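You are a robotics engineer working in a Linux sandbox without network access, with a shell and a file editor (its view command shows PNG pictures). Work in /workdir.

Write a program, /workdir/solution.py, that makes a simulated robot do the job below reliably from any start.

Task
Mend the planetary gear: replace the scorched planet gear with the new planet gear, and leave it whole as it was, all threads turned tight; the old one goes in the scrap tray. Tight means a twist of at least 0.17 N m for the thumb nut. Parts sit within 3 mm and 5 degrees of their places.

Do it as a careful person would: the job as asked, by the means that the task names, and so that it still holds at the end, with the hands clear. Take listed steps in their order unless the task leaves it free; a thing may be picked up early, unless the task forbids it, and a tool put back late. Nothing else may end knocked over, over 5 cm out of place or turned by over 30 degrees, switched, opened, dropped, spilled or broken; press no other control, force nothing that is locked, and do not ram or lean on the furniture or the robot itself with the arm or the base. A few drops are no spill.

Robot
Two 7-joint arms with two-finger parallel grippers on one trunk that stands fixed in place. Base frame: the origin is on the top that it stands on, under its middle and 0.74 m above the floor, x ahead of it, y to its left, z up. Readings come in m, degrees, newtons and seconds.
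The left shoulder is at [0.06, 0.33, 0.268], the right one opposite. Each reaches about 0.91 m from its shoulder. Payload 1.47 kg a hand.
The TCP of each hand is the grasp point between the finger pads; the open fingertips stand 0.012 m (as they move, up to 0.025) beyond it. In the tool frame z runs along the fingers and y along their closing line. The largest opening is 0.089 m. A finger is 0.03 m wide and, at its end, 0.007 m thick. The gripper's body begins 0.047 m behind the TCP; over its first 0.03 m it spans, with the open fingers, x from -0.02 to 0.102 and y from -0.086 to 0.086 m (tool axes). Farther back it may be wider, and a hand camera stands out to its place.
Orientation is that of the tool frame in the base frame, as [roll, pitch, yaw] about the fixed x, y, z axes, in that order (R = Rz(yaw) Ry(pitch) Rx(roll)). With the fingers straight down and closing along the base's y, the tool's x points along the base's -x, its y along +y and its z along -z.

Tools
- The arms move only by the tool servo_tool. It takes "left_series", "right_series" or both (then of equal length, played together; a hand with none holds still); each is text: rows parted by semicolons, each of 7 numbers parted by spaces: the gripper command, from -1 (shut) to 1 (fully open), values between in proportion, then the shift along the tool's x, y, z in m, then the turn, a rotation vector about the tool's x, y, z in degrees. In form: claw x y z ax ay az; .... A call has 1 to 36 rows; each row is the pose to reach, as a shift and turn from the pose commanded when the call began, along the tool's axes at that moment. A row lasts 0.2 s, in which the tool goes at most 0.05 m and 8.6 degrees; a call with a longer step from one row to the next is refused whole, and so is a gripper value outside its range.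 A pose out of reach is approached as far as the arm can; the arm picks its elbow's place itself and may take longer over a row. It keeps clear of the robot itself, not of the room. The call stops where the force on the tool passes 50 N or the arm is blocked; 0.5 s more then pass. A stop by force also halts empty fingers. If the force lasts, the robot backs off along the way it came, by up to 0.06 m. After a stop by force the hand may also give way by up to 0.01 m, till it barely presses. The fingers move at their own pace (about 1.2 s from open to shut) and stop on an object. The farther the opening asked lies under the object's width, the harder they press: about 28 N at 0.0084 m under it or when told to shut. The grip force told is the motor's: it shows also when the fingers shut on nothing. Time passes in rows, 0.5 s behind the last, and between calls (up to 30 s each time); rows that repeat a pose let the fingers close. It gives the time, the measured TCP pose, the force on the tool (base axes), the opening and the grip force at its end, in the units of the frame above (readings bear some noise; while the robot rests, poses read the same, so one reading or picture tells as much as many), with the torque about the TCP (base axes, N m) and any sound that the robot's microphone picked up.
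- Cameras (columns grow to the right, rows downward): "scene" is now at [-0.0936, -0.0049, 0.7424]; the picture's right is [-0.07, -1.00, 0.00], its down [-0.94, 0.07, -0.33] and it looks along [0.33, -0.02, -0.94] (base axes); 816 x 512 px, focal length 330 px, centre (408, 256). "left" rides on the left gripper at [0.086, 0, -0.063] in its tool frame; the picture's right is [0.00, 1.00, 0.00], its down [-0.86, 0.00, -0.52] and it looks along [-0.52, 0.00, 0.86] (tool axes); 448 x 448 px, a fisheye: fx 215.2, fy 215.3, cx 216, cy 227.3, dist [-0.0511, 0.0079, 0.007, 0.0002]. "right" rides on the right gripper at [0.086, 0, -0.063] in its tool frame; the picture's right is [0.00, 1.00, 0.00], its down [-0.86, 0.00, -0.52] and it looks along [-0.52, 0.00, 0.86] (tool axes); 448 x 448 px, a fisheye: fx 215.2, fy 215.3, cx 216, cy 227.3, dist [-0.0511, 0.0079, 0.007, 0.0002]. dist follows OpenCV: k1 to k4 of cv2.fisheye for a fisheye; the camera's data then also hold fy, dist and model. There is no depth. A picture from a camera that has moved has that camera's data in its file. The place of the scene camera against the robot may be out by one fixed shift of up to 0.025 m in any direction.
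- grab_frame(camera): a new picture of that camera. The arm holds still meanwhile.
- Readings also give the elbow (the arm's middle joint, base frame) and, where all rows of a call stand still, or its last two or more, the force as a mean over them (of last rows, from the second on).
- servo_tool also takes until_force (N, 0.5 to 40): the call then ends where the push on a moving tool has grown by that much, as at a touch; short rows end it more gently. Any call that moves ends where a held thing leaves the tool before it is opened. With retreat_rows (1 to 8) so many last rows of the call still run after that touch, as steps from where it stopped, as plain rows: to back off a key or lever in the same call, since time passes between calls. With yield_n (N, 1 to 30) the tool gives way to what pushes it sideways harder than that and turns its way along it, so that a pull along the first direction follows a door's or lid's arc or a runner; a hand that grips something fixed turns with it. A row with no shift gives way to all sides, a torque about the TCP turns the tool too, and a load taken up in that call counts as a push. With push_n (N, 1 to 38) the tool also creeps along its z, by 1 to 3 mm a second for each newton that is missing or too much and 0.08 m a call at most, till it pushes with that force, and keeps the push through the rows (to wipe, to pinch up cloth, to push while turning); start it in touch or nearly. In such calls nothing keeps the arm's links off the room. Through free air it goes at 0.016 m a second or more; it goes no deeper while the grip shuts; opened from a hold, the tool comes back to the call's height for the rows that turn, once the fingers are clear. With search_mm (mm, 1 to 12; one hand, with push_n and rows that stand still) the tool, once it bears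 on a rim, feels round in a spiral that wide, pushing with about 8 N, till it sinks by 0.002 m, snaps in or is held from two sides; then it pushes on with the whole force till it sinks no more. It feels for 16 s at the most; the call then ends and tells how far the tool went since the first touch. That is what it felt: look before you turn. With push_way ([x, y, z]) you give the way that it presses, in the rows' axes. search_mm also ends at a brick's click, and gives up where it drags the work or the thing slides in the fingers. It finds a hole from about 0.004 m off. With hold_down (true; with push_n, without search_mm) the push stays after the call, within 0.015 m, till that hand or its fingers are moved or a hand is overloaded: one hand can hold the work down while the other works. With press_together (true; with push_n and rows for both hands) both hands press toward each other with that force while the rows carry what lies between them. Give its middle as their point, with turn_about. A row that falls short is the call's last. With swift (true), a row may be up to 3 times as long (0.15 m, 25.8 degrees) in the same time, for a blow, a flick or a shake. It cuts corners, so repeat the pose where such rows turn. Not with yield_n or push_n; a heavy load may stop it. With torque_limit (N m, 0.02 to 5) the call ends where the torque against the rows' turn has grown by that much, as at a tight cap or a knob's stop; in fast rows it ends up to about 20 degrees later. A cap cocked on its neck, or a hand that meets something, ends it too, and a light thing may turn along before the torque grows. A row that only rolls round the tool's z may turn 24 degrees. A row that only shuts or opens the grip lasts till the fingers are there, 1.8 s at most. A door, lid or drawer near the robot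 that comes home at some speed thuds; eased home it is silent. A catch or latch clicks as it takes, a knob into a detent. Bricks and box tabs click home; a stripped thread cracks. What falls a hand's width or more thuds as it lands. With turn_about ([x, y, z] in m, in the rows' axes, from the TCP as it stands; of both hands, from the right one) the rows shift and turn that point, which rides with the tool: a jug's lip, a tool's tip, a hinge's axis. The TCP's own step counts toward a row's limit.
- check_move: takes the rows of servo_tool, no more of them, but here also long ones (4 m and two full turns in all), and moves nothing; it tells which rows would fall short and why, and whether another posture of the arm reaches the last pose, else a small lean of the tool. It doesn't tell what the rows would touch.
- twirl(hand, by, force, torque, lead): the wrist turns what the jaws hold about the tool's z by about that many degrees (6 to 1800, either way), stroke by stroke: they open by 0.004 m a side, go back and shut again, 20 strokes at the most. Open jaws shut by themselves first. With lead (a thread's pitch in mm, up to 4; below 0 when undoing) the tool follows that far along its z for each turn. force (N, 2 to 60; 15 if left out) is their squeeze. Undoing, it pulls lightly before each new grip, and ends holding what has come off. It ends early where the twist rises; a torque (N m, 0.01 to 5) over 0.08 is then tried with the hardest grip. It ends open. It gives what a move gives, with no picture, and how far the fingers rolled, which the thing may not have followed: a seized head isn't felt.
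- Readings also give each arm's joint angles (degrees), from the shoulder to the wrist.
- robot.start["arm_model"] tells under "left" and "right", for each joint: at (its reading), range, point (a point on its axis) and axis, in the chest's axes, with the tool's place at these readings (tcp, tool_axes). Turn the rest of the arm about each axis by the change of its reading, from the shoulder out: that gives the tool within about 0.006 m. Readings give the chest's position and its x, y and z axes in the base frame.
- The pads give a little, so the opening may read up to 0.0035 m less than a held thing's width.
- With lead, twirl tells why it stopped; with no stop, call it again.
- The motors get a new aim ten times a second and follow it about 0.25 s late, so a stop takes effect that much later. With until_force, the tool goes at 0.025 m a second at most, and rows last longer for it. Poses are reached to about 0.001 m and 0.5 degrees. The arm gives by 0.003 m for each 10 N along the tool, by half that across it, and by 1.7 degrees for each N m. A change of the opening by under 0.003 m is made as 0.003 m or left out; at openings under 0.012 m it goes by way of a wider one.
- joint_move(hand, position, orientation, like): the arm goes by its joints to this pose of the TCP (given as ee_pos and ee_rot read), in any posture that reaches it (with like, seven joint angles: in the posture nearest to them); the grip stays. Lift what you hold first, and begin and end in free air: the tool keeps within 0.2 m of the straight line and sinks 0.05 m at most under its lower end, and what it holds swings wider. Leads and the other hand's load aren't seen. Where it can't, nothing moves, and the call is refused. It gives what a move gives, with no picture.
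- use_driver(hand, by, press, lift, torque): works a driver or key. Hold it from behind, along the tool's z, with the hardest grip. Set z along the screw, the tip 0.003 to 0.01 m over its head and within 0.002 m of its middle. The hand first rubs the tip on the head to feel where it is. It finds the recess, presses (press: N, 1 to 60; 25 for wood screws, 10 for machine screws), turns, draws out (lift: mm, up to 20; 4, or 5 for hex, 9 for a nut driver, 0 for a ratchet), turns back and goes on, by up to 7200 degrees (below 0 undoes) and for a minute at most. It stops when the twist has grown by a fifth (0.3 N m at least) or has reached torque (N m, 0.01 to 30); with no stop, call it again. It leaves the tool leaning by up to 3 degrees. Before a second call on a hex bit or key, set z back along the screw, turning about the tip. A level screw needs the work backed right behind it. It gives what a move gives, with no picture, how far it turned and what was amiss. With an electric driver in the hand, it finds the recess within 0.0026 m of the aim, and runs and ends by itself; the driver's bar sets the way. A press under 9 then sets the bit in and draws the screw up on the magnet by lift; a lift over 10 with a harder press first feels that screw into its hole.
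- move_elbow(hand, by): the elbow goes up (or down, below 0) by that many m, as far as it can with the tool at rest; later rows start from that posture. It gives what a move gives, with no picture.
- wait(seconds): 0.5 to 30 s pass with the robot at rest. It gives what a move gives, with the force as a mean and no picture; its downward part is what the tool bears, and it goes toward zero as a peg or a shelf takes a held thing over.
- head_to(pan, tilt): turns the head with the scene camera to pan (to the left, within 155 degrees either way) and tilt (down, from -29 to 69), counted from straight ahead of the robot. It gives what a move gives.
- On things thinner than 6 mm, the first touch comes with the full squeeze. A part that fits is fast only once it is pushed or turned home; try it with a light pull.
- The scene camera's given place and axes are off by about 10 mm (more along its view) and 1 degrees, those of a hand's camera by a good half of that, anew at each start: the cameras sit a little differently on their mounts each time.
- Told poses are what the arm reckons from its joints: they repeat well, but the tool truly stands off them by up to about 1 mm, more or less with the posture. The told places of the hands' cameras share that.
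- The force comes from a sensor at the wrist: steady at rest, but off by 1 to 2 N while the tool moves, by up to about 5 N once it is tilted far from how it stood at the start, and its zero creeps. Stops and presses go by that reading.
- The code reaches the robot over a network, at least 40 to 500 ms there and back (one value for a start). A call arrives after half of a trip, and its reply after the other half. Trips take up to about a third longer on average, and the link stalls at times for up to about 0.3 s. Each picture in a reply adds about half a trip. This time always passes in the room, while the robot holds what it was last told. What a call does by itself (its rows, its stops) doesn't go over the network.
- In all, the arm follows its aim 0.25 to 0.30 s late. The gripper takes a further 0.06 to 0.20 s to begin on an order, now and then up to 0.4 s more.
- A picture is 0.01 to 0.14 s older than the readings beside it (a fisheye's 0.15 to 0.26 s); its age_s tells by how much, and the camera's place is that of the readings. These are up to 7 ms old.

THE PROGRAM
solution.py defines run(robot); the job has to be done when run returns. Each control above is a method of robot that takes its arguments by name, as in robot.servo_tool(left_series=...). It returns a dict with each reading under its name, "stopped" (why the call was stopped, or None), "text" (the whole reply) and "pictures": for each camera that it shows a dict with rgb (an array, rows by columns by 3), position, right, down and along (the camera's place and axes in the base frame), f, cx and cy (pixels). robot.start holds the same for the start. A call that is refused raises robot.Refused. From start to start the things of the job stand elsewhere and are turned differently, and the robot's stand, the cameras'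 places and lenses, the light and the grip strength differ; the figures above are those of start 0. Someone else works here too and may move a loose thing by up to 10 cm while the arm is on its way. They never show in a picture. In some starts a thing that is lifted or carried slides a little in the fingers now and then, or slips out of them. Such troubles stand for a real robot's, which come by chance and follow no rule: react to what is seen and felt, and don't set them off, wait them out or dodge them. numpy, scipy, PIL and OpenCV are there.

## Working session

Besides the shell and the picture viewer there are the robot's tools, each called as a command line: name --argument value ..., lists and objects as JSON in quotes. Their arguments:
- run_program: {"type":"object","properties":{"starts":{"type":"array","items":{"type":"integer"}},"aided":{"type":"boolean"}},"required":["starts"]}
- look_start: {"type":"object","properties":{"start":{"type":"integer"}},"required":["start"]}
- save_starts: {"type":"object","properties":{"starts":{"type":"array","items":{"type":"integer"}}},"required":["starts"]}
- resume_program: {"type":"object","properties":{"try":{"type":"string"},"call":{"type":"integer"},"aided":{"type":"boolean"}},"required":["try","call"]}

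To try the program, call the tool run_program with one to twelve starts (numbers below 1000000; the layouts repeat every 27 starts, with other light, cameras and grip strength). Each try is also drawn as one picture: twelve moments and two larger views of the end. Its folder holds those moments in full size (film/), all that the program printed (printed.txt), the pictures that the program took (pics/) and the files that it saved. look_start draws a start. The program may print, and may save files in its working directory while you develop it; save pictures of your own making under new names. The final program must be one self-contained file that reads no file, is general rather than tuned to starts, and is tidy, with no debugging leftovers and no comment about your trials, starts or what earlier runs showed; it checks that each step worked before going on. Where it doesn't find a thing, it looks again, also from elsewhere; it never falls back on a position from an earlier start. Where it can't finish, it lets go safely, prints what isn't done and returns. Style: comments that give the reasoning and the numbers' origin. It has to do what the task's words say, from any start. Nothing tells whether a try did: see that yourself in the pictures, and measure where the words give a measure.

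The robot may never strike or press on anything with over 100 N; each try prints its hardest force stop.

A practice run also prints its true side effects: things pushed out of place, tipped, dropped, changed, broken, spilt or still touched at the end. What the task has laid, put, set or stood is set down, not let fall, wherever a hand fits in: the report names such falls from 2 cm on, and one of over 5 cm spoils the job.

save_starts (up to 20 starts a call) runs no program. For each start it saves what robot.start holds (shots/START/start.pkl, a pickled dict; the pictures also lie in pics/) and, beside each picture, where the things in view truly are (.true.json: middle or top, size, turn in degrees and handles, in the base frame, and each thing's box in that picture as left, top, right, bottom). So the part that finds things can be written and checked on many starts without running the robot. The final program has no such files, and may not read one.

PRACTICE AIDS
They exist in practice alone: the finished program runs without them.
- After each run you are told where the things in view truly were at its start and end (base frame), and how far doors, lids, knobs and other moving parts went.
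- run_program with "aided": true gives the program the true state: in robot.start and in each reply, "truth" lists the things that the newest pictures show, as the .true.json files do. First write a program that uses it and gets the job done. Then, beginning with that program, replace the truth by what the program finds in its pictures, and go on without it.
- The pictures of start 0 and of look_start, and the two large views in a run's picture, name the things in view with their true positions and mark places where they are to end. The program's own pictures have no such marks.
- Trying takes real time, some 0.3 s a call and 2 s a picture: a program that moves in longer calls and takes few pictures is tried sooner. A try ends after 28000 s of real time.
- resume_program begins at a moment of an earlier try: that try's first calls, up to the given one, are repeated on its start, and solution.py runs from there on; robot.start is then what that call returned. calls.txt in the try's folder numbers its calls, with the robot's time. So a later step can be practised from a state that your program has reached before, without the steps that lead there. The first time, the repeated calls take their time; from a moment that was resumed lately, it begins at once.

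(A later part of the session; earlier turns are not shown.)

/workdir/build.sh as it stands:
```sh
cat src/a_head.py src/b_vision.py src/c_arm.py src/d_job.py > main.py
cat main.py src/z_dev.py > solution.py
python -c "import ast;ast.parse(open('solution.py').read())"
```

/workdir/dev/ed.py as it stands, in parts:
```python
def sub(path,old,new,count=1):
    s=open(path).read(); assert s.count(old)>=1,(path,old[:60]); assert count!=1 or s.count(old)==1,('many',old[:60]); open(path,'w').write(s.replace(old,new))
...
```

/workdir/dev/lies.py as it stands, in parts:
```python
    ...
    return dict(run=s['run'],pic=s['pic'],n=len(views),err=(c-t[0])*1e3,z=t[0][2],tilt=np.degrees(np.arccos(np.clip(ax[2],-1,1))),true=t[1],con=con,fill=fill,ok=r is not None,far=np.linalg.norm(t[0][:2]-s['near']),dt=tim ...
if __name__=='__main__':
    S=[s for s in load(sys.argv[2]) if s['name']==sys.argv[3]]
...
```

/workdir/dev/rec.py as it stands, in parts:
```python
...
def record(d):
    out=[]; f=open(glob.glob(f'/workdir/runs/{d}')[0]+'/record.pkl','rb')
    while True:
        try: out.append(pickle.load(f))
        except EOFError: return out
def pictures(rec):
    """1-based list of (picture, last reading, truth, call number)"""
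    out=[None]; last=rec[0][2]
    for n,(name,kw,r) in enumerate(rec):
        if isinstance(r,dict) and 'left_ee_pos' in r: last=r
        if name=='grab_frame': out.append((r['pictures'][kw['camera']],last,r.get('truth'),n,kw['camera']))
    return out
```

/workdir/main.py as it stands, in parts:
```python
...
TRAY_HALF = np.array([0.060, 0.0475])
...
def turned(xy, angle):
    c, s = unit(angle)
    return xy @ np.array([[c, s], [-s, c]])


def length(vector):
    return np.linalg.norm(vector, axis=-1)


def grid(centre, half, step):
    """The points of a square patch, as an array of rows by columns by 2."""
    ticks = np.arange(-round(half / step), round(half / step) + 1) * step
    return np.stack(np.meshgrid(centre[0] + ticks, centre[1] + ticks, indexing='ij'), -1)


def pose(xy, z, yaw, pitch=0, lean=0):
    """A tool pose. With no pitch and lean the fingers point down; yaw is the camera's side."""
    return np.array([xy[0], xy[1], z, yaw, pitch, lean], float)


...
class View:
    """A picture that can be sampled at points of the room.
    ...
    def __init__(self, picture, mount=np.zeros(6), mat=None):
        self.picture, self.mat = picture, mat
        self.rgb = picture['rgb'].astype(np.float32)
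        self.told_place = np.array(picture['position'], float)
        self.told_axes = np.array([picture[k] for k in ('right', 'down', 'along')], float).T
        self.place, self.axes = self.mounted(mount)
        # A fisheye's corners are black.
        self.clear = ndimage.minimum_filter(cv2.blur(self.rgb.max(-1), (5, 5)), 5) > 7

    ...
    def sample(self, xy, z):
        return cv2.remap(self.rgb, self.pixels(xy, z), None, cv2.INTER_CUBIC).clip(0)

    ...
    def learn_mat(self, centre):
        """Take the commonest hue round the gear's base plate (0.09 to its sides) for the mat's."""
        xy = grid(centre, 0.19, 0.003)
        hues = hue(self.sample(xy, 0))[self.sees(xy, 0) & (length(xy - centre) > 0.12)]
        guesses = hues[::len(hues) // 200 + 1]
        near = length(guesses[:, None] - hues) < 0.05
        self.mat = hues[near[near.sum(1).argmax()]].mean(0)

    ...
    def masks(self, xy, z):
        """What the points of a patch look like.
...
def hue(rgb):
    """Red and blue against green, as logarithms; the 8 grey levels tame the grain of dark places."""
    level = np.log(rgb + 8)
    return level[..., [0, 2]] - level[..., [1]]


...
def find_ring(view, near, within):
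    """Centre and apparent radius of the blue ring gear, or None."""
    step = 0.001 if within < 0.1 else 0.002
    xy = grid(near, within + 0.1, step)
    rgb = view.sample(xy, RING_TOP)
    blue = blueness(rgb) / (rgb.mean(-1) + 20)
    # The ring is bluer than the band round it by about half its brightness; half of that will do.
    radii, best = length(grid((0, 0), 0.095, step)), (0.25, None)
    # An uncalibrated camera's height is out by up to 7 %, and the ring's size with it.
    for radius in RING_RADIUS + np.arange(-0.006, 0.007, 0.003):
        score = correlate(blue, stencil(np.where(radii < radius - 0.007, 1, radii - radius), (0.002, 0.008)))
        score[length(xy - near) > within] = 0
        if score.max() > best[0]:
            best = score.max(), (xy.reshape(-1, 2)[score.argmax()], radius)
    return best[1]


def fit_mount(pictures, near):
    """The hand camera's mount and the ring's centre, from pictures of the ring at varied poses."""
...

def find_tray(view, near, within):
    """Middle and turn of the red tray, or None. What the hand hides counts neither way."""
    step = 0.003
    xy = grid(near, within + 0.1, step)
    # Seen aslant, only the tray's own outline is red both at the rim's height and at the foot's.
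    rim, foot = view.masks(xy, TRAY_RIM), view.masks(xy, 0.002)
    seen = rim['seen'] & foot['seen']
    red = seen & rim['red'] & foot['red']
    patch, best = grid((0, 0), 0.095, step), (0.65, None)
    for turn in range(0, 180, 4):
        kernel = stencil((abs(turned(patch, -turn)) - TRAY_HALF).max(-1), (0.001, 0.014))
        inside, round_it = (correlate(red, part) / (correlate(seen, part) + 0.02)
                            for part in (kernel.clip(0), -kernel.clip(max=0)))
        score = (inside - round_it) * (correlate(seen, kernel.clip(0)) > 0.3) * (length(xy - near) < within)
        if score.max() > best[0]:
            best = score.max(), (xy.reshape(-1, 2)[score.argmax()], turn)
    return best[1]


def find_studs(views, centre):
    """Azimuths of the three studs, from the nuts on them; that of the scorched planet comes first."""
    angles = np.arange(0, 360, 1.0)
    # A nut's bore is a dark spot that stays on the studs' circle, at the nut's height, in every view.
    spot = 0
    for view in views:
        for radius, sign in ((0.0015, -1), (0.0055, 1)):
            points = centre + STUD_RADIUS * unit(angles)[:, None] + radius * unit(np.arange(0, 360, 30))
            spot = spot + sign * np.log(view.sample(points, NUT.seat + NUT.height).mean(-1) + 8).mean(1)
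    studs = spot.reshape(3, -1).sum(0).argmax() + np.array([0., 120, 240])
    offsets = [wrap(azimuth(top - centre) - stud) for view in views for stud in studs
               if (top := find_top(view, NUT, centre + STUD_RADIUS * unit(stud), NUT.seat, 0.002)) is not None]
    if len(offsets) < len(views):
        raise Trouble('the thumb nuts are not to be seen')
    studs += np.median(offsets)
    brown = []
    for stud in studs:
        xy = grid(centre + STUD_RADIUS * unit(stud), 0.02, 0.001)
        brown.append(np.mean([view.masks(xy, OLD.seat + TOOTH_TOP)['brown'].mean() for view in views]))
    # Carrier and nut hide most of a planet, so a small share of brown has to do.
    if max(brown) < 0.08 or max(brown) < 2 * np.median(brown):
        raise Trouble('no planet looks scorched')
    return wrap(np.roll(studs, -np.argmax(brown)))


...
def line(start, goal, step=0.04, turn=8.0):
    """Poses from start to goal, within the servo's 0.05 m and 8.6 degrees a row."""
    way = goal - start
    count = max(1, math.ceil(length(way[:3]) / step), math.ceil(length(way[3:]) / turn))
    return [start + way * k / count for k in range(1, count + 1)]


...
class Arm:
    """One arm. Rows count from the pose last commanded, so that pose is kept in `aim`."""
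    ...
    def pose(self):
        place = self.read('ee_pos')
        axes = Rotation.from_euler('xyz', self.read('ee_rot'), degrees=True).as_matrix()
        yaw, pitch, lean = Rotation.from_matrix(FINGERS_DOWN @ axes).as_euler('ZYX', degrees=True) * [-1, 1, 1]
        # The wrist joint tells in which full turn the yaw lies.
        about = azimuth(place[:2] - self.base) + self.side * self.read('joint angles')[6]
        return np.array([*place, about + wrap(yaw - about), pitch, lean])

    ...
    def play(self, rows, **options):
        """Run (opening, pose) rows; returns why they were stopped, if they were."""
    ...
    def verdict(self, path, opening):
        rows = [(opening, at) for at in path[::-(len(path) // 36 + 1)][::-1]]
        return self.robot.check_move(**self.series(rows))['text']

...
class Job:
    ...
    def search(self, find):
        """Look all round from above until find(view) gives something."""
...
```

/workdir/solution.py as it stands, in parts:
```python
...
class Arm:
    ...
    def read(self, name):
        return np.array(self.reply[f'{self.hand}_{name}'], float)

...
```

View /tmp/s.png

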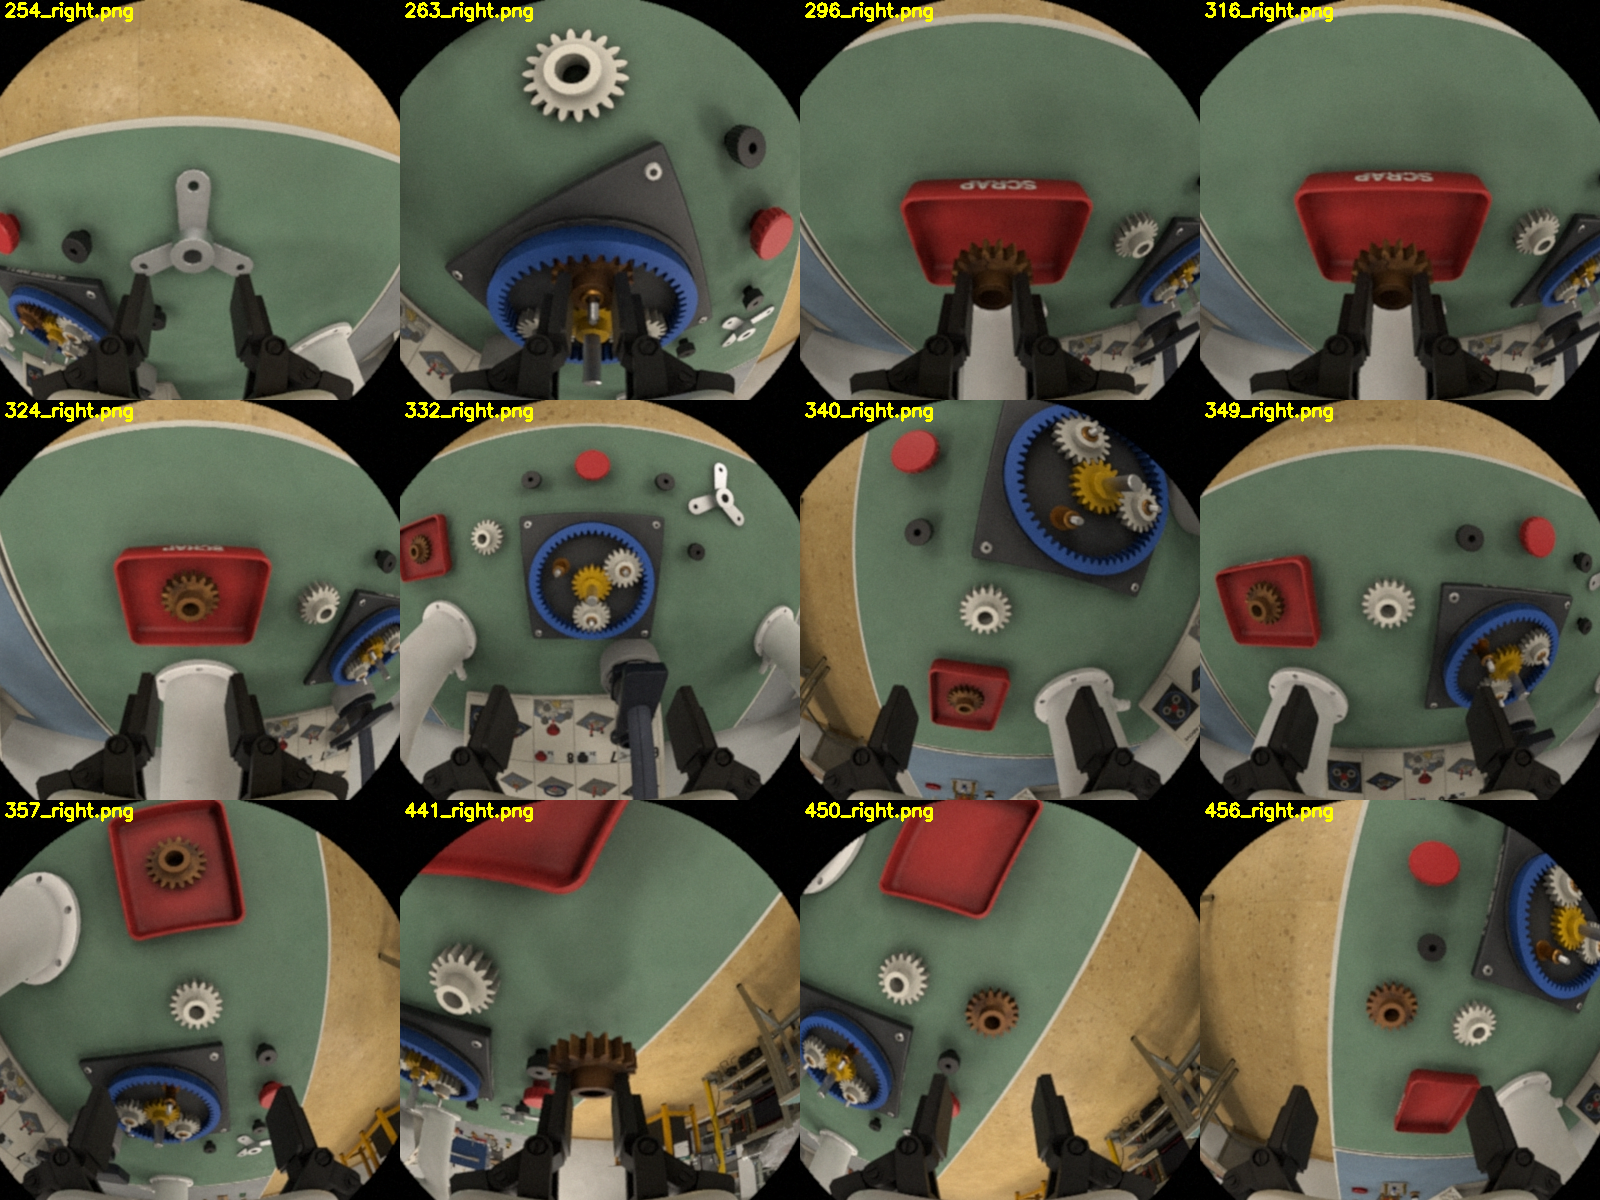

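```bash
cd /workdir && cat runs/035_start56/pics/324_right.json; cat dev/rec.py; cat > dev/pic.py <<'E'
"""Views from the pics/ folder of a run without the recorder."""
import sys,glob,os,json; sys.path.insert(0,'/workdir')
import numpy as np, cv2
import main as M
M.note=lambda *a: print('note',*a)
def load(f):
    d=json.load(open(f[:-4]+'.json')); d['rgb']=cv2.imread(f)[...,::-1].copy(); return d
def files(run,hand):
    return sorted([f for f in glob.glob(f'/workdir/runs/{run}/pics/*_{hand}.png') if not os.path.basename(f).startswith('000')],key=lambda f:int(os.path.basename(f).split('_')[0]))
def calib(run,hand,centre):
    P=[load(f) for f in files(run,hand)[:11]]
    mount,c=M.fit_mount(P,np.array(centre)); v=M.View(P[0],mount); v.clear[310:]=False; v.learn_mat(c); return mount,c,v.mat
E
python - <<'E'
import sys; sys.path.insert(0,'/workdir/dev')
from pic import *
mount,c,mat=calib('035_start56','right',[.145,.065]); print(mount,c,mat)
v=M.View(load('/workdir/runs/035_start56/pics/324_right.png'),mount,mat); v.clear[310:]=False
tray=M.find_tray(v,np.array([.22,.34]),.13); print(tray)
inside=M.grid((0,0),0.06,0.002); xy=tray[0]+M.turned(inside,tray[1])
m=v.masks(xy,0.015); print(m['brown'].sum()*4e-6/(np.pi*.023**2))
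rgb=cv2.GaussianBlur(v.sample(xy,.015),(0,0),.7); t=M.hue(rgb)-mat
sel=M.length(xy-[.221,.341])<0.02
print(np.percentile(t[sel],[5,25,50,75,95],axis=0)); sel=(M.length(xy-[.221,.341])>0.028)&(abs(inside)<M.TRAY_HALF-.005).all(-1)
print(np.percentile(t[sel],[5,25,50,75,95],axis=0))
E
```

```text
{"position": [0.3224, 0.342, 0.168], "right": [0.0062, -0.9999, 0.0153], "down": [-0.7305, 0.0059, 0.6829], "along": [-0.6829, -0.0154, -0.7303], "f": 215.2, "cx": 216.0, "cy": 227.3, "fy": 215.3, "dist": [-0.0511, 0.0079, 0.007, 0.0002], "model": "fisheye", "age_s": 0.164}import pickle,sys,glob,numpy as np,cv2
sys.path[:0]=['/workdir','/workdir/dev']
from v0 import save
np.set_printoptions(linewidth=200,suppress=True,precision=2)
def record(d):
    out=[]; f=open(glob.glob(f'/workdir/runs/{d}')[0]+'/record.pkl','rb')
    while True:
        try: out.append(pickle.load(f))
        except EOFError: return out
def pictures(rec):
    """1-based list of (picture, last reading, truth, call number)"""
    out=[None]; last=rec[0][2]
    for n,(name,kw,r) in enumerate(rec):
        if isinstance(r,dict) and 'left_ee_pos' in r: last=r
        if name=='grab_frame': out.append((r['pictures'][kw['camera']],last,r.get('truth'),n,kw['camera']))
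    return out
[-0.00078913 -0.00746118 -0.00033606 -0.00543846  0.00464968 -0.00462983] [0.14484685 0.06393822] [-0.16786872 -0.20516579]
NoneTraceback (most recent call last):
  File "<stdin>", line 6, in <module>
TypeError: 'NoneType' object is not subscriptable
```

```bash
cd /workdir && python - <<'E'
import sys; sys.path.insert(0,'/workdir/dev')
from pic import *
mount,c,mat=calib('035_start56','right',[.145,.065]); print(mount,c,mat)
v=M.View(load('/workdir/runs/035_start56/pics/324_right.png'),mount,mat); v.clear[310:]=False
xy=M.grid([.22,.34],0.1,0.001)
out=[]
for z in (0.024,0.002):
    m=v.masks(xy,z); out+= [v.sample(xy,z).clip(0,255).astype(np.uint8)[...,::-1], np.dstack([m['brown'],m['mat'],m['red']]).astype(np.uint8)*255]
cv2.imwrite('/tmp/s.png',cv2.resize(np.hstack(out),None,fx=1.6,fy=1.6))
xy=M.grid([.22,.34],0.06,0.002); inside=xy-[.22,.34]
rgb=cv2.GaussianBlur(v.sample(xy,.015),(0,0),.7); t=M.hue(rgb)-mat
sel=M.length(xy-[.221,.341])<0.02
print(np.percentile(t[sel],[5,25,50,75,95],axis=0)); sel=(M.length(xy-[.221,.341])>0.028)&(abs(inside)<M.TRAY_HALF[::-1]-.005).all(-1)
print(np.percentile(t[sel],[5,25,50,75,95],axis=0))
E
```

```text
[-0.00078913 -0.00746118 -0.00033606 -0.00543846  0.00464968 -0.00462983] [0.14484685 0.06393822] [-0.16786872 -0.20516579]
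[[ 0.53834224 -0.43798912]
 [ 0.56008172 -0.36850476]
 [ 0.57448065 -0.34225255]
 [ 0.59067011 -0.31124985]
 [ 0.62242806 -0.20342602]]
[[1.05183752 0.09489658]
 [1.2102648  0.11144607]
 [1.24977672 0.12128036]
 [1.27634108 0.13114087]
 [1.35148761 0.14431579]]
```

View /tmp/s.png

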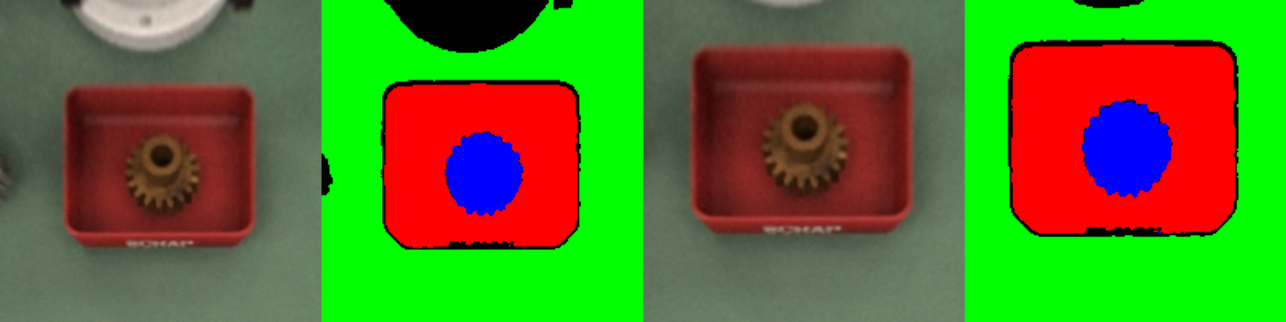

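```bash
cd /workdir && for f in 267 274 281; do cat runs/035_start58/pics/${f}_left.json | cut -c1-140; echo; done; sed -n 215,250p runs/035_start58/calls.txt | tr '\n' ';'; ls runs | wc -l; grep -h "in tray" runs/*/log.txt | awk '{print $NF}' | sort -n | tr '\n' ' ' | cut -c1-600; echo; grep -l "not in the tray" runs/*/log.txt; grep -h " tray (" runs/0[23]*_start{4,31,8,35,62}/log.txt | cut -c1-200
```

```text
{"position": [0.1765, 0.0706, 0.1188], "right": [0.8649, -0.5019, 0.0005], "down": [-0.4291, -0.739, 0.5194], "along": [-0.2603, -0.4494, -0

{"position": [0.1846, -0.1784, 0.1406], "right": [0.3755, -0.9268, 0.0012], "down": [-0.7928, -0.3206, 0.5183], "along": [-0.48, -0.1956, -0

{"position": [0.1846, -0.1784, 0.1406], "right": [0.3755, -0.9268, 0.0012], "down": [-0.7928, -0.3206, 0.5183], "along": [-0.48, -0.1955, -0

215 478.8 s servo_tool;216 480.1 s wait;217 480.4 s grab_frame;218 480.7 s check_move;219 483.5 s servo_tool;220 485.4 s servo_tool;221 487.0 s servo_tool;222 488.8 s servo_tool;223 490.3 s servo_tool;224 491.9 s servo_tool;225 493.2 s wait;226 493.4 s grab_frame;227 496.6 s servo_tool;228 496.9 s check_move;229 497.2 s check_move;230 497.4 s check_move;231 501.2 s servo_tool;232 502.5 s wait;233 502.7 s grab_frame;234 503.6 s check_move;235 503.8 s check_move;236 504.1 s check_move;237 505.6 s servo_tool;238 506.9 s wait;239 507.1 s grab_frame;240 509.6 s servo_tool;241 511.6 s servo_tool;242 513.0 s servo_tool;243 514.3 s servo_tool;244 515.2 s servo_tool;245 516.6 s servo_tool;246 517.6 s servo_tool;247 518.7 s servo_tool;248 519.7 s servo_tool;249 520.9 s servo_tool;250 521.8 s servo_tool;161
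0.0000 0.0000 0.0000 0.0000 0.0000 0.0000 0.0000 0.0000 0.0000 0.0000 0.0000 0.0000 0.0000 0.0000 0.0000 0.0000 0.0000 0.0000 0.0000 0.0000 0.0000 0.0000 0.0000 0.0000 0.0000 0.0000 0.0000 0.0000 0.0000 0.0000 0.0000 0.0000 0.0000 0.0000 0.0000 0.0048 0.1276 1.0687 1.0687 1.0711 1.0855 1.0855 1.0879 1.0927 1.0927 1.0951 1.0975 1.0999 1.0999 1.1024 1.1024 1.1024 1.1048 1.1096 1.1096 1.1096 1.1120 1.1144 1.1168 1.1192 1.1216 1.1240 1.1264 1.1264 1.1264 1.1264 1.1264 1.1312 1.1336 1.1673 1.1818 1.2131 1.2131 1.2203 1.2203 1.2275 1.2275 1.2275 1.2347 1.2347 1.2347 1.2347 1.2371 1.2395 1.2420 1.246

 484s c239 p29 tray ([0.1064 -0.2081], 0) ([0.1034 -0.2111], 12) [0.1064 -0.2081 0.0459 22.0 -0.0000 -0.0000] 0.0318
 488s c245 p30 tray ([0.1034 -0.2111], 12) ([0.1034 -0.2111], 12) [0.1034 -0.2111 0.0459 22.0 -0.0000 -0.0000] 0.0317
 474s c235 p29 tray ([0.1063 -0.2080], 0) ([0.1033 -0.2110], 12) [0.1063 -0.2080 0.0466 22.0 -0.0000 -0.0000] 0.0321
 478s c241 p30 tray ([0.1033 -0.2110], 12) ([0.1033 -0.2110], 12) [0.1033 -0.2110 0.0466 22.0 -0.0000 -0.0000] 0.0317
 717s c416 p60 tray ([0.0140 -0.1481], 0) ([0.0140 -0.1511], 0) [0.0140 -0.1481 0.0462 0.0000 0.0000 -0.0000] 0.0318
 565s c306 p44 tray ([0.0140 -0.1481], 0) ([0.0140 -0.1541], 0) [0.0136 -0.1479 0.0465 0.0000 0.0000 -0.0000] 0.0319
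 569s c310 p45 tray ([0.0140 -0.1541], 0) ([0.0140 -0.1541], 0) [0.0136 -0.1539 0.0465 0.0000 0.0000 -0.0000] 0.0319
 466s c231 p29 tray ([0.0141 -0.1480], 0) ([0.0141 -0.1510], 0) [0.0141 -0.1480 0.0464 0.0000 0.0000 -0.0000] 0.0324
 525s c318 p41 tray ([0.0108 -0.1568], 0) ([0.0138 -0.1508], 0) [-0.0024 -0.1453 0.0467 0.0000 0.0000 -0.0000] 0.0325
 540s c390 p42 tray ([0.0138 -0.1508], 0) ([0.0138 -0.1538], 0) [0.0018 -0.1393 0.0467 88.0 -0.0000 -0.0000] 0.0318
 533s c319 p41 tray ([0.0077 -0.1565], 0) ([0.0137 -0.1505], 0) [-0.0062 -0.1450 0.0463 0.0000 0.0000 -0.0000] 0.0315
 544s c375 p42 tray ([0.0137 -0.1505], 0) ([0.0167 -0.1535], 0) [0.0017 -0.1390 0.0463 44.0 -0.0000 -0.0000] 0.0317
 465s c230 p29 tray ([0.0177 -0.1530], 0) ([0.0147 -0.1530], 0) [0.0177 -0.1530 0.0466 0.0000 0.0000 -0.0000] 0.0322
```

```bash
cd /workdir && (cat main.py; cat <<'E'

def note(*a): pass
def run(robot):
    a=Arm(robot,'left'); a.opening=0.04
    print(robot.start['text'][-700:])
    print(a.aim)
    for z in (0.09,0.1,0.11,0.125,0.2):
        print(z,a.verdict(line(a.aim,pose(a.aim,z,a.aim[3])),0.04)[-330:])
    p=line(a.aim,pose(a.aim,0.125,a.aim[3]))
    a.play([(0.04,at) for at in p]); print(a.reply['text'][-900:]); print(a.pose())
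    g=pose((0.155,0.035),0.125,0)
    print(a.verdict(line(a.aim,g),0.04)[-330:])
E
) > solution.py
```

```text
(no output)
```

resume_program --try "035_start58" --call 243

```text
start 58: the program crashed; ended at 509 s after 0 calls; force stops 0; side effects: none; picture: runs/036_start58/film.png
truly, at the start (base frame, m): ring gear middle [0.155, 0.035, 0.022], turned 0.0 degrees; planet gear middle [0.2, 0.035, 0.026], turned 10.0 degrees; planet gear middle [0.133, 0.074, 0.026], turned 130.0 degrees; planet gear middle [0.097, -0.091, 0.012], turned -69.0 degrees; sun gear middle [0.155, 0.035, 0.045], turned 0.0 degrees; planet carrier middle [0.166, 0.035, 0.049], turned -90.0 degrees; thumb nut middle [0.2, 0.035, 0.056], turned -90.0 degrees; thumb nut middle [0.133, 0.074, 0.056], turned -90.0 degrees; thumb nut middle [0.132, -0.004, 0.056], turned -90.0 degrees; hand wheel middle [0.155, 0.035, 0.078], turned 0.0 degrees; scorched planet gear middle [0.132, -0.004, 0.026], turned -110.0 degrees; scrap top [0.104, -0.211, 0.004], turned -169.0 degrees; leaflet middle [0.436, 0.068, 0.133], turned -106.0 degrees; scrap tray middle [0.104, -0.211, 0.012], turned -169.0 degrees
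truly, at the end (base frame, m): ring gear middle [0.155, 0.035, 0.022], turned 0.0 degrees; planet gear middle [0.2, 0.035, 0.026], turned 10.0 degrees; planet gear middle [0.133, 0.074, 0.026], turned 129.0 degrees; bronze bush middle [0.132, -0.004, 0.026], turned -90.0 degrees; planet gear middle [0.097, -0.091, 0.012], turned -69.0 degrees; sun gear middle [0.155, 0.035, 0.045], turned 0.0 degrees; planet carrier middle [0.222, 0.199, 0.01], turned -90.0 degrees; thumb nut middle [0.288, 0.044, 0.011], turned 174.0 degrees; thumb nut middle [0.288, 0.095, 0.011], turned 60.0 degrees; thumb nut middle [0.19, -0.105, 0.011], turned -27.0 degrees; hand wheel middle [0.3, 0.156, 0.014], turned 67.0 degrees; scorched planet gear middle [0.105, -0.211, 0.016], turned -147.0 degrees; scrap top [0.104, -0.211, 0.004], turned -169.0 degrees; scrap tray middle [0.104, -0.211, 0.012], turned -169.0 degrees; leaflet middle [0.418, -0.935, 0.133], turned -90.0 degrees; vacuum gauge middle [0.21, -0.81, 0.018], turned -90.0 degrees
Traceback (most recent call last):
  File "solution.py", line 1746, in run
    a=Arm(robot,'left'); a.opening=0.04
  File "solution.py", line 634, in __init__
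    self.lens = (robot.start['pictures'][hand]['position'] - self.aim[:3]) @ tool_axes(self.aim)
                 ~~~~~~~~~~~~~~~~~~~~~~~^^^^^^
KeyError: 'left'
```

```bash
cd /workdir && python - <<'E'
s=open('solution.py').read()
s=s.replace("    a=Arm(robot,'left'); a.opening=0.04\n","    robot.start['pictures']=robot.grab_frame(camera='left')['pictures']\n    a=Arm(robot,'left'); a.opening=0.04\n")
open('solution.py','w').write(s)
E
```

```text
(no output)
```

resume_program --try "035_start58" --call 243

```text
start 58: the program ran to its end; ended at 511 s after 8 calls; force stops 0; side effects: none; picture: runs/037_start58/film.png
truly, at the start (base frame, m): ring gear middle [0.155, 0.035, 0.022], turned 0.0 degrees; planet gear middle [0.2, 0.035, 0.026], turned 10.0 degrees; planet gear middle [0.133, 0.074, 0.026], turned 130.0 degrees; planet gear middle [0.097, -0.091, 0.012], turned -69.0 degrees; sun gear middle [0.155, 0.035, 0.045], turned 0.0 degrees; planet carrier middle [0.166, 0.035, 0.049], turned -90.0 degrees; thumb nut middle [0.2, 0.035, 0.056], turned -90.0 degrees; thumb nut middle [0.133, 0.074, 0.056], turned -90.0 degrees; thumb nut middle [0.132, -0.004, 0.056], turned -90.0 degrees; hand wheel middle [0.155, 0.035, 0.078], turned 0.0 degrees; scorched planet gear middle [0.132, -0.004, 0.026], turned -110.0 degrees; scrap top [0.104, -0.211, 0.004], turned -169.0 degrees; leaflet middle [0.436, 0.068, 0.133], turned -106.0 degrees; scrap tray middle [0.104, -0.211, 0.012], turned -169.0 degrees
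truly, at the end (base frame, m): ring gear middle [0.155, 0.035, 0.022], turned 0.0 degrees; planet gear middle [0.133, 0.074, 0.026], turned 129.0 degrees; bronze bush middle [0.132, -0.004, 0.026], turned -90.0 degrees; planet gear middle [0.097, -0.091, 0.012], turned -69.0 degrees; thumb nut middle [0.19, -0.105, 0.011], turned -27.0 degrees; scorched planet gear middle [0.105, -0.211, 0.016], turned -147.0 degrees; scrap top [0.104, -0.211, 0.004], turned -169.0 degrees; scrap tray middle [0.104, -0.211, 0.012], turned -169.0 degrees; leaflet middle [0.418, -0.935, 0.133], turned -90.0 degrees; vacuum gauge middle [0.21, -0.81, 0.018], turned -90.0 degrees; gauge stand middle [0.21, -0.81, 0.005], turned -90.0 degrees; hex key middle [0.174, -1.161, 0.053], turned -90.0 degrees; gripper plate middle [0.115, -0.74, 0.024], turned -86.0 degrees; suction cup middle [0.08, -1.063, 0.021], turned -90.0 degrees; leaflet middle [0.436, 0.068, 0.133], turned -106.0 degrees; drilled block middle [0.175, -1.112, 0.011], turned -90.0 degrees
of: [0.0, -90.0]
chest position: [-0.0001, 0.0, 0.2681]
chest axes: [[1.0, 0.0, 0.0], [0.0, 1.0, 0.0], [0.0, 0.0, 1.0]]
head pan, tilt: [0.0, 68.8]
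[ 1.04000000e-01 -2.11400000e-01  8.61000000e-02  2.23000000e+01
  0.00000000e+00 -4.77083202e-15]
0.09 left hand would fall short: row 1 (row 1: the arm would meet the other arm; short by 0.004 m and 0.0 degrees; no clear posture reaches the last pose from here; it does with the tool turned by [-6.0, -14.0, 0.0] degrees about the base axes)
0.1 left hand would fall short: row 1 (row 1: the arm would meet the other arm; short by 0.014 m and 0.0 degrees; no clear posture reaches the last pose from here; it does with the tool turned by [-6.0, -14.0, 0.0] degrees about the base axes)
0.11 left hand would fall short: row 1 (row 1: the arm would meet the other arm; short by 0.024 m and 0.0 degrees; no clear posture reaches the last pose from here; it does with the tool turned by [-6.0, -14.0, 0.0] degrees about the base axes)
0.125 left hand would fall short: row 1 (row 1: the arm would meet the other arm; short by 0.039 m and 0.0 degrees; no clear posture reaches the last pose from here; it does with the tool turned by [-6.0, -14.0, 0.0] degrees about the base axes)
0.2 left hand would fall short: row 1, 2, 3 (row 1: the arm would meet the other arm; short by 0.038 m and 0.0 degrees; no clear posture reaches the last pose from here; it does with the tool turned by [-28.0, -11.0, 0.0] degrees about the base axes)
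ee_pos: [0.1041, -0.2115, 0.0859]
left_ee_rot: [180.0, 0.0, 22.3]
left_ft_force: [-0.1, 0.1, 0.0]
left_torque: [-0.03, -0.04, -0.01]
left_finger_gap: 0.0397
left_finger_force: 0.2
left_joint angles: [108.0, 26.1, -24.8, 109.7, 14.5, 47.3, 97.8]
left_elbow: [0.028, 0.16, 0.51]
left hand out of reach, approached as far as the arm can: row 1 (row 1: the arm would meet the other arm; short by 0.039 m and 0.0 degrees)
right_ee_pos: [0.2099, -0.8904, 0.3799]
right_ee_rot: [179.9, -0.1, 75.2]
right_ft_force: [0.5, 0.7, -0.2]
right_torque: [-0.08, 0.05, 0.01]
right_finger_gap: 0.089
right_finger_force: 0.1
right_joint angles: [-79.6, 25.5, 7.1, 58.0, -2.9, 96.7, -148.7]
right_elbow: [0.098, -0.4991, 0.5101]
left joints allow a turn about the tool's z of: [0.0, -90.0]
chest position: [-0.0001, 0.0, 0.2681]
chest axes: [[1.0, 0.0, 0.0], [0.0, 1.0, 0.0], [0.0, 0.0, 1.0]]
head pan, tilt: [0.0, 68.8]
[ 1.04100000e-01 -2.11500000e-01  8.59000000e-02  2.23000000e+01
  0.00000000e+00 -4.77083202e-15]
every row is in reach
```

```bash
cd /workdir && ls runs | cut -c1-3 | uniq -c | awk '{printf "%s:%s ", $2,$1}'; echo; for k in "picked" "gripped" "hover" "fitted" "parked" "planet turn" "carrier turn"; do echo "$k: $(cat runs/0{1[5-9],2,3}*/log.txt 2>/dev/null | grep -c " $k ") total"; done; bash -c 'cat runs/0[123]*/log.txt | grep -E " (picked|gripped|hover|fitted|parked|planet turn|carrier turn) " | grep None | sed -E "s/^ *[0-9]+s c[0-9]+ p[0-9]+ //; s/\[[^]]*\]//g; s/-?[0-9.]+//g" | sort | uniq -c'; ls dev
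```

```text
003:1 004:1 005:1 006:1 007:1 008:1 009:1 010:1 011:3 012:4 013:2 014:1 015:4 016:4 017:1 018:12 019:8 020:10 021:12 022:6 023:4 024:4 025:4 026:4 027:12 028:4 029:12 030:6 031:6 032:6 033:6 034:6 035:12 036:1 037:1 
picked: 617 total
gripped: 714 total
hover: 419 total
fitted: 300 total
parked: 749 total
planet turn: 32 total
carrier turn: 63 total
      7 fitted carrier None
      4 fitted new planet None
     14 gripped carrier expected  seen None F 
     15 gripped carrier expected  seen None above 
      3 gripped new planet expected  seen None above 
     30 gripped scorched planet expected  seen None F 
     74 gripped scorched planet expected  seen None above 
      1 gripped thumb nut expected  seen None above 
      1 hover thumb nut  None 
     44 parked None  
      2 planet turn None
arm.py
base.py
cal0.py
cal1.py
cal2.py
calls.py
cmp.py
drop_test.py
drop_test2.py
ed.py
events.py
fallen.py
final.py
inj.sh
inj_turn.py
inject.py
lie.py
lie_test.py
lies.py
m0.py
m1.py
m2.py
m3.py
m4.py
mont.py
mounts.pkl
neg.py
pic.py
reachshow.py
rec.py
rsum.sh
samples.pkl
samples.py
show_s.py
ssum.py
stress.py
stress.sh
sum.sh
toss.py
toss.sh
tsum.sh
v0.py
views.py
```

```bash
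cd /workdir && cat dev/ed.py && python - <<'E'
import sys; sys.path.insert(0,'dev')
from ed import *
sub(B,'''    """Middle and turn of the red tray, or None. What the hand hides counts neither way."""''','''    """Middle and turn of the red tray, or None. What the hand or the old planet hides counts neither way."""''')
sub(B,"""    seen = rim['seen'] & foot['seen']
""","""    seen = rim['seen'] & foot['seen'] & ~rim['brown'] & ~foot['brown']
""")
sub(B,"""            best = score.max(), (xy.reshape(-1, 2)[score.argmax()], turn)
    return best[1]
""","""            best = score.max(), (xy.reshape(-1, 2)[score.argmax()], turn)
    note('margin', 'tray', best[0], best[1] is not None)
    return best[1]
""")
E
sh build.sh
cat > dev/trays.py <<'E'
import sys,glob,re; sys.path[:0]=['/workdir','/workdir/dev']
from rec import *
import main as M
from multiprocessing import Pool
src=open('/workdir/main.py').read()
i=src.index('def find_tray'); j=src.index('def find_studs')
new=src[i:j].replace('(0.65, None)','(0, None)').replace('return best[1]','return best'); old=new.replace(" & ~rim['brown'] & ~foot['brown']",'').replace('def find_tray','def old_tray')
M.note=lambda *a:0
exec(new,M.__dict__); exec(old,M.__dict__)
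def one(d):
    log=open(d+'/log.txt').read(); ms=re.findall(r' p(\d+) (in tray|tray) ',log)
    if not ms: return []
    try: P=pictures(record(d.split('/')[-1]))
    except Exception: return []
    out=[]; cal={}
    m=re.search(r' tray \(\[(\S+) (\S+)\]',log)
    if not m: return []
    near=np.array([float(m[1]),float(m[2])])
    sc=[p for p in P[1:] if p[4]=='scene']
    if not sc: return []
    v=M.View(sc[0][0]); ring=M.find_ring(v,np.array([.25,0]),.4); v.learn_mat(ring[0])
    out.append((d[-12:],'scene',M.old_tray(v,ring[0],.45)[0],M.find_tray(v,ring[0],.45)[0],M.find_tray(v,near*[1,-1]+[0,-.1*np.sign(near[1])],.13)[0]))
    for p,what in ms[:4]:
        pic,last,_,_,hand=P[int(p)]
        if hand not in cal:
            pics=[q[0] for q in P[1:] if q[4]==hand][:11]
            try: mount,c=M.fit_mount(pics,ring[0])
            except Exception: continue
            v=M.View(pics[0],mount); v.clear[310:]=False; v.learn_mat(c); cal[hand]=mount,v.mat
        if what=='tray': continue
        v=M.View(pic,*cal[hand]); v.clear[310:]=False
        out.append((d[-12:],what,M.old_tray(v,near,.13)[0],M.find_tray(v,near,.13)[0],0))
    return out
if __name__=='__main__':
    R=[r for x in Pool().map(one,sorted(glob.glob('/workdir/runs/0[12]*'))+sorted(glob.glob('/workdir/runs/03[0-1]*'))) for r in x]
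    for w in ('scene','in tray'):
        S=sorted([r for r in R if r[1]==w],key=lambda r:r[2]); print(w,len(S))
        print(' old',[(r[0],round(r[2],2),round(r[3],2)) for r in S[:10]])
        print(' new',[(r[0],round(r[3],2)) for r in sorted(S,key=lambda r:r[3])[:10]], 'neg max',max(r[4] for r in S))
E
timeout 560 python dev/trays.py 2>&1 | sed 's/np.float32//g; s/np.float64//g' | tail -12
```

```text
def sub(path,old,new,count=1):
    s=open(path).read(); assert s.count(old)>=1,(path,old[:60]); assert count!=1 or s.count(old)==1,('many',old[:60]); open(path,'w').write(s.replace(old,new))
def between(path,a,b,new):
    s=open(path).read(); i=s.index(a); j=s.index(b,i+1); open(path,'w').write(s[:i]+new+s[j:])
A,B,C,D='src/a_head.py','src/b_vision.py','src/c_arm.py','src/d_job.py'
The above exception was the direct cause of the following exception:

Traceback (most recent call last):
  File "/workdir/dev/trays.py", line 35, in <module>
    R=[r for x in Pool().map(one,sorted(glob.glob('/workdir/runs/0[12]*'))+sorted(glob.glob('/workdir/runs/03[0-1]*'))) for r in x]
                  ~~~~~~~~~~^^^^^^^^^^^^^^^^^^^^^^^^^^^^^^^^^^^^^^^^^^^^^^^^^^^^^^^^^^^^^^^^^^^^^^^^^^^^^^^^^^^^^^^^^^^
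FileNotFoundError: [Errno 2] No such file or directory: '/workdir/runs/010_start19/log.txt'
```

```bash
cd /workdir && sed -i "s|^def one(d):|import os\ndef one(d):\n    if not os.path.exists(d+'/log.txt'): return []|" dev/trays.py && nproc && OMP_NUM_THREADS=1 timeout 570 python dev/trays.py 2>&1 | sed 's/np.float32//g; s/np.float64//g' | tail -12
```

```text
2
scene 75
 old [('/027_start45', (0.87), (0.87)), ('/029_start30', (0.88), (0.89)), ('/029_start35', (0.9), (0.9)), ('/030_start35', (0.9), (0.9)), ('/022_start14', (0.9), (0.91)), ('s/018_start9', (0.9), (0.9)), ('/021_start14', (0.9), (0.91)), ('/027_start34', (0.9), (0.91)), ('/028_start34', (0.9), (0.91)), ('/029_start37', (0.91), (0.91))]
 new [('/027_start45', (0.87)), ('/029_start30', (0.89)), ('/029_start35', (0.9)), ('/030_start35', (0.9)), ('s/018_start9', (0.9)), ('/029_start37', (0.91)), ('/022_start10', (0.91)), ('/018_start10', (0.91)), ('/027_start43', (0.91)), ('/022_start14', (0.91))] neg max 8.159033e-17
in tray 60
 old [('s/021_start2', (0.65), (0.9)), ('/021_start14', (0.65), (0.88)), ('s/021_start1', (0.66), (0.89)), ('/022_start14', (0.66), (0.9)), ('/027_start29', (0.67), (0.9)), ('/028_start28', (0.67), (0.9)), ('/027_start28', (0.67), (0.9)), ('/029_start41', (0.68), (0.91)), ('/023_start25', (0.69), (0.9)), ('/027_start27', (0.69), (0.91))]
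 new [('s/026_start8', (0.78)), ('/021_start14', (0.88)), ('s/021_start1', (0.89)), ('s/021_start2', (0.9)), ('/029_start50', (0.9)), ('/027_start29', (0.9)), ('/027_start28', (0.9)), ('/028_start28', (0.9)), ('/023_start25', (0.9)), ('/022_start14', (0.9))] neg max 0
```

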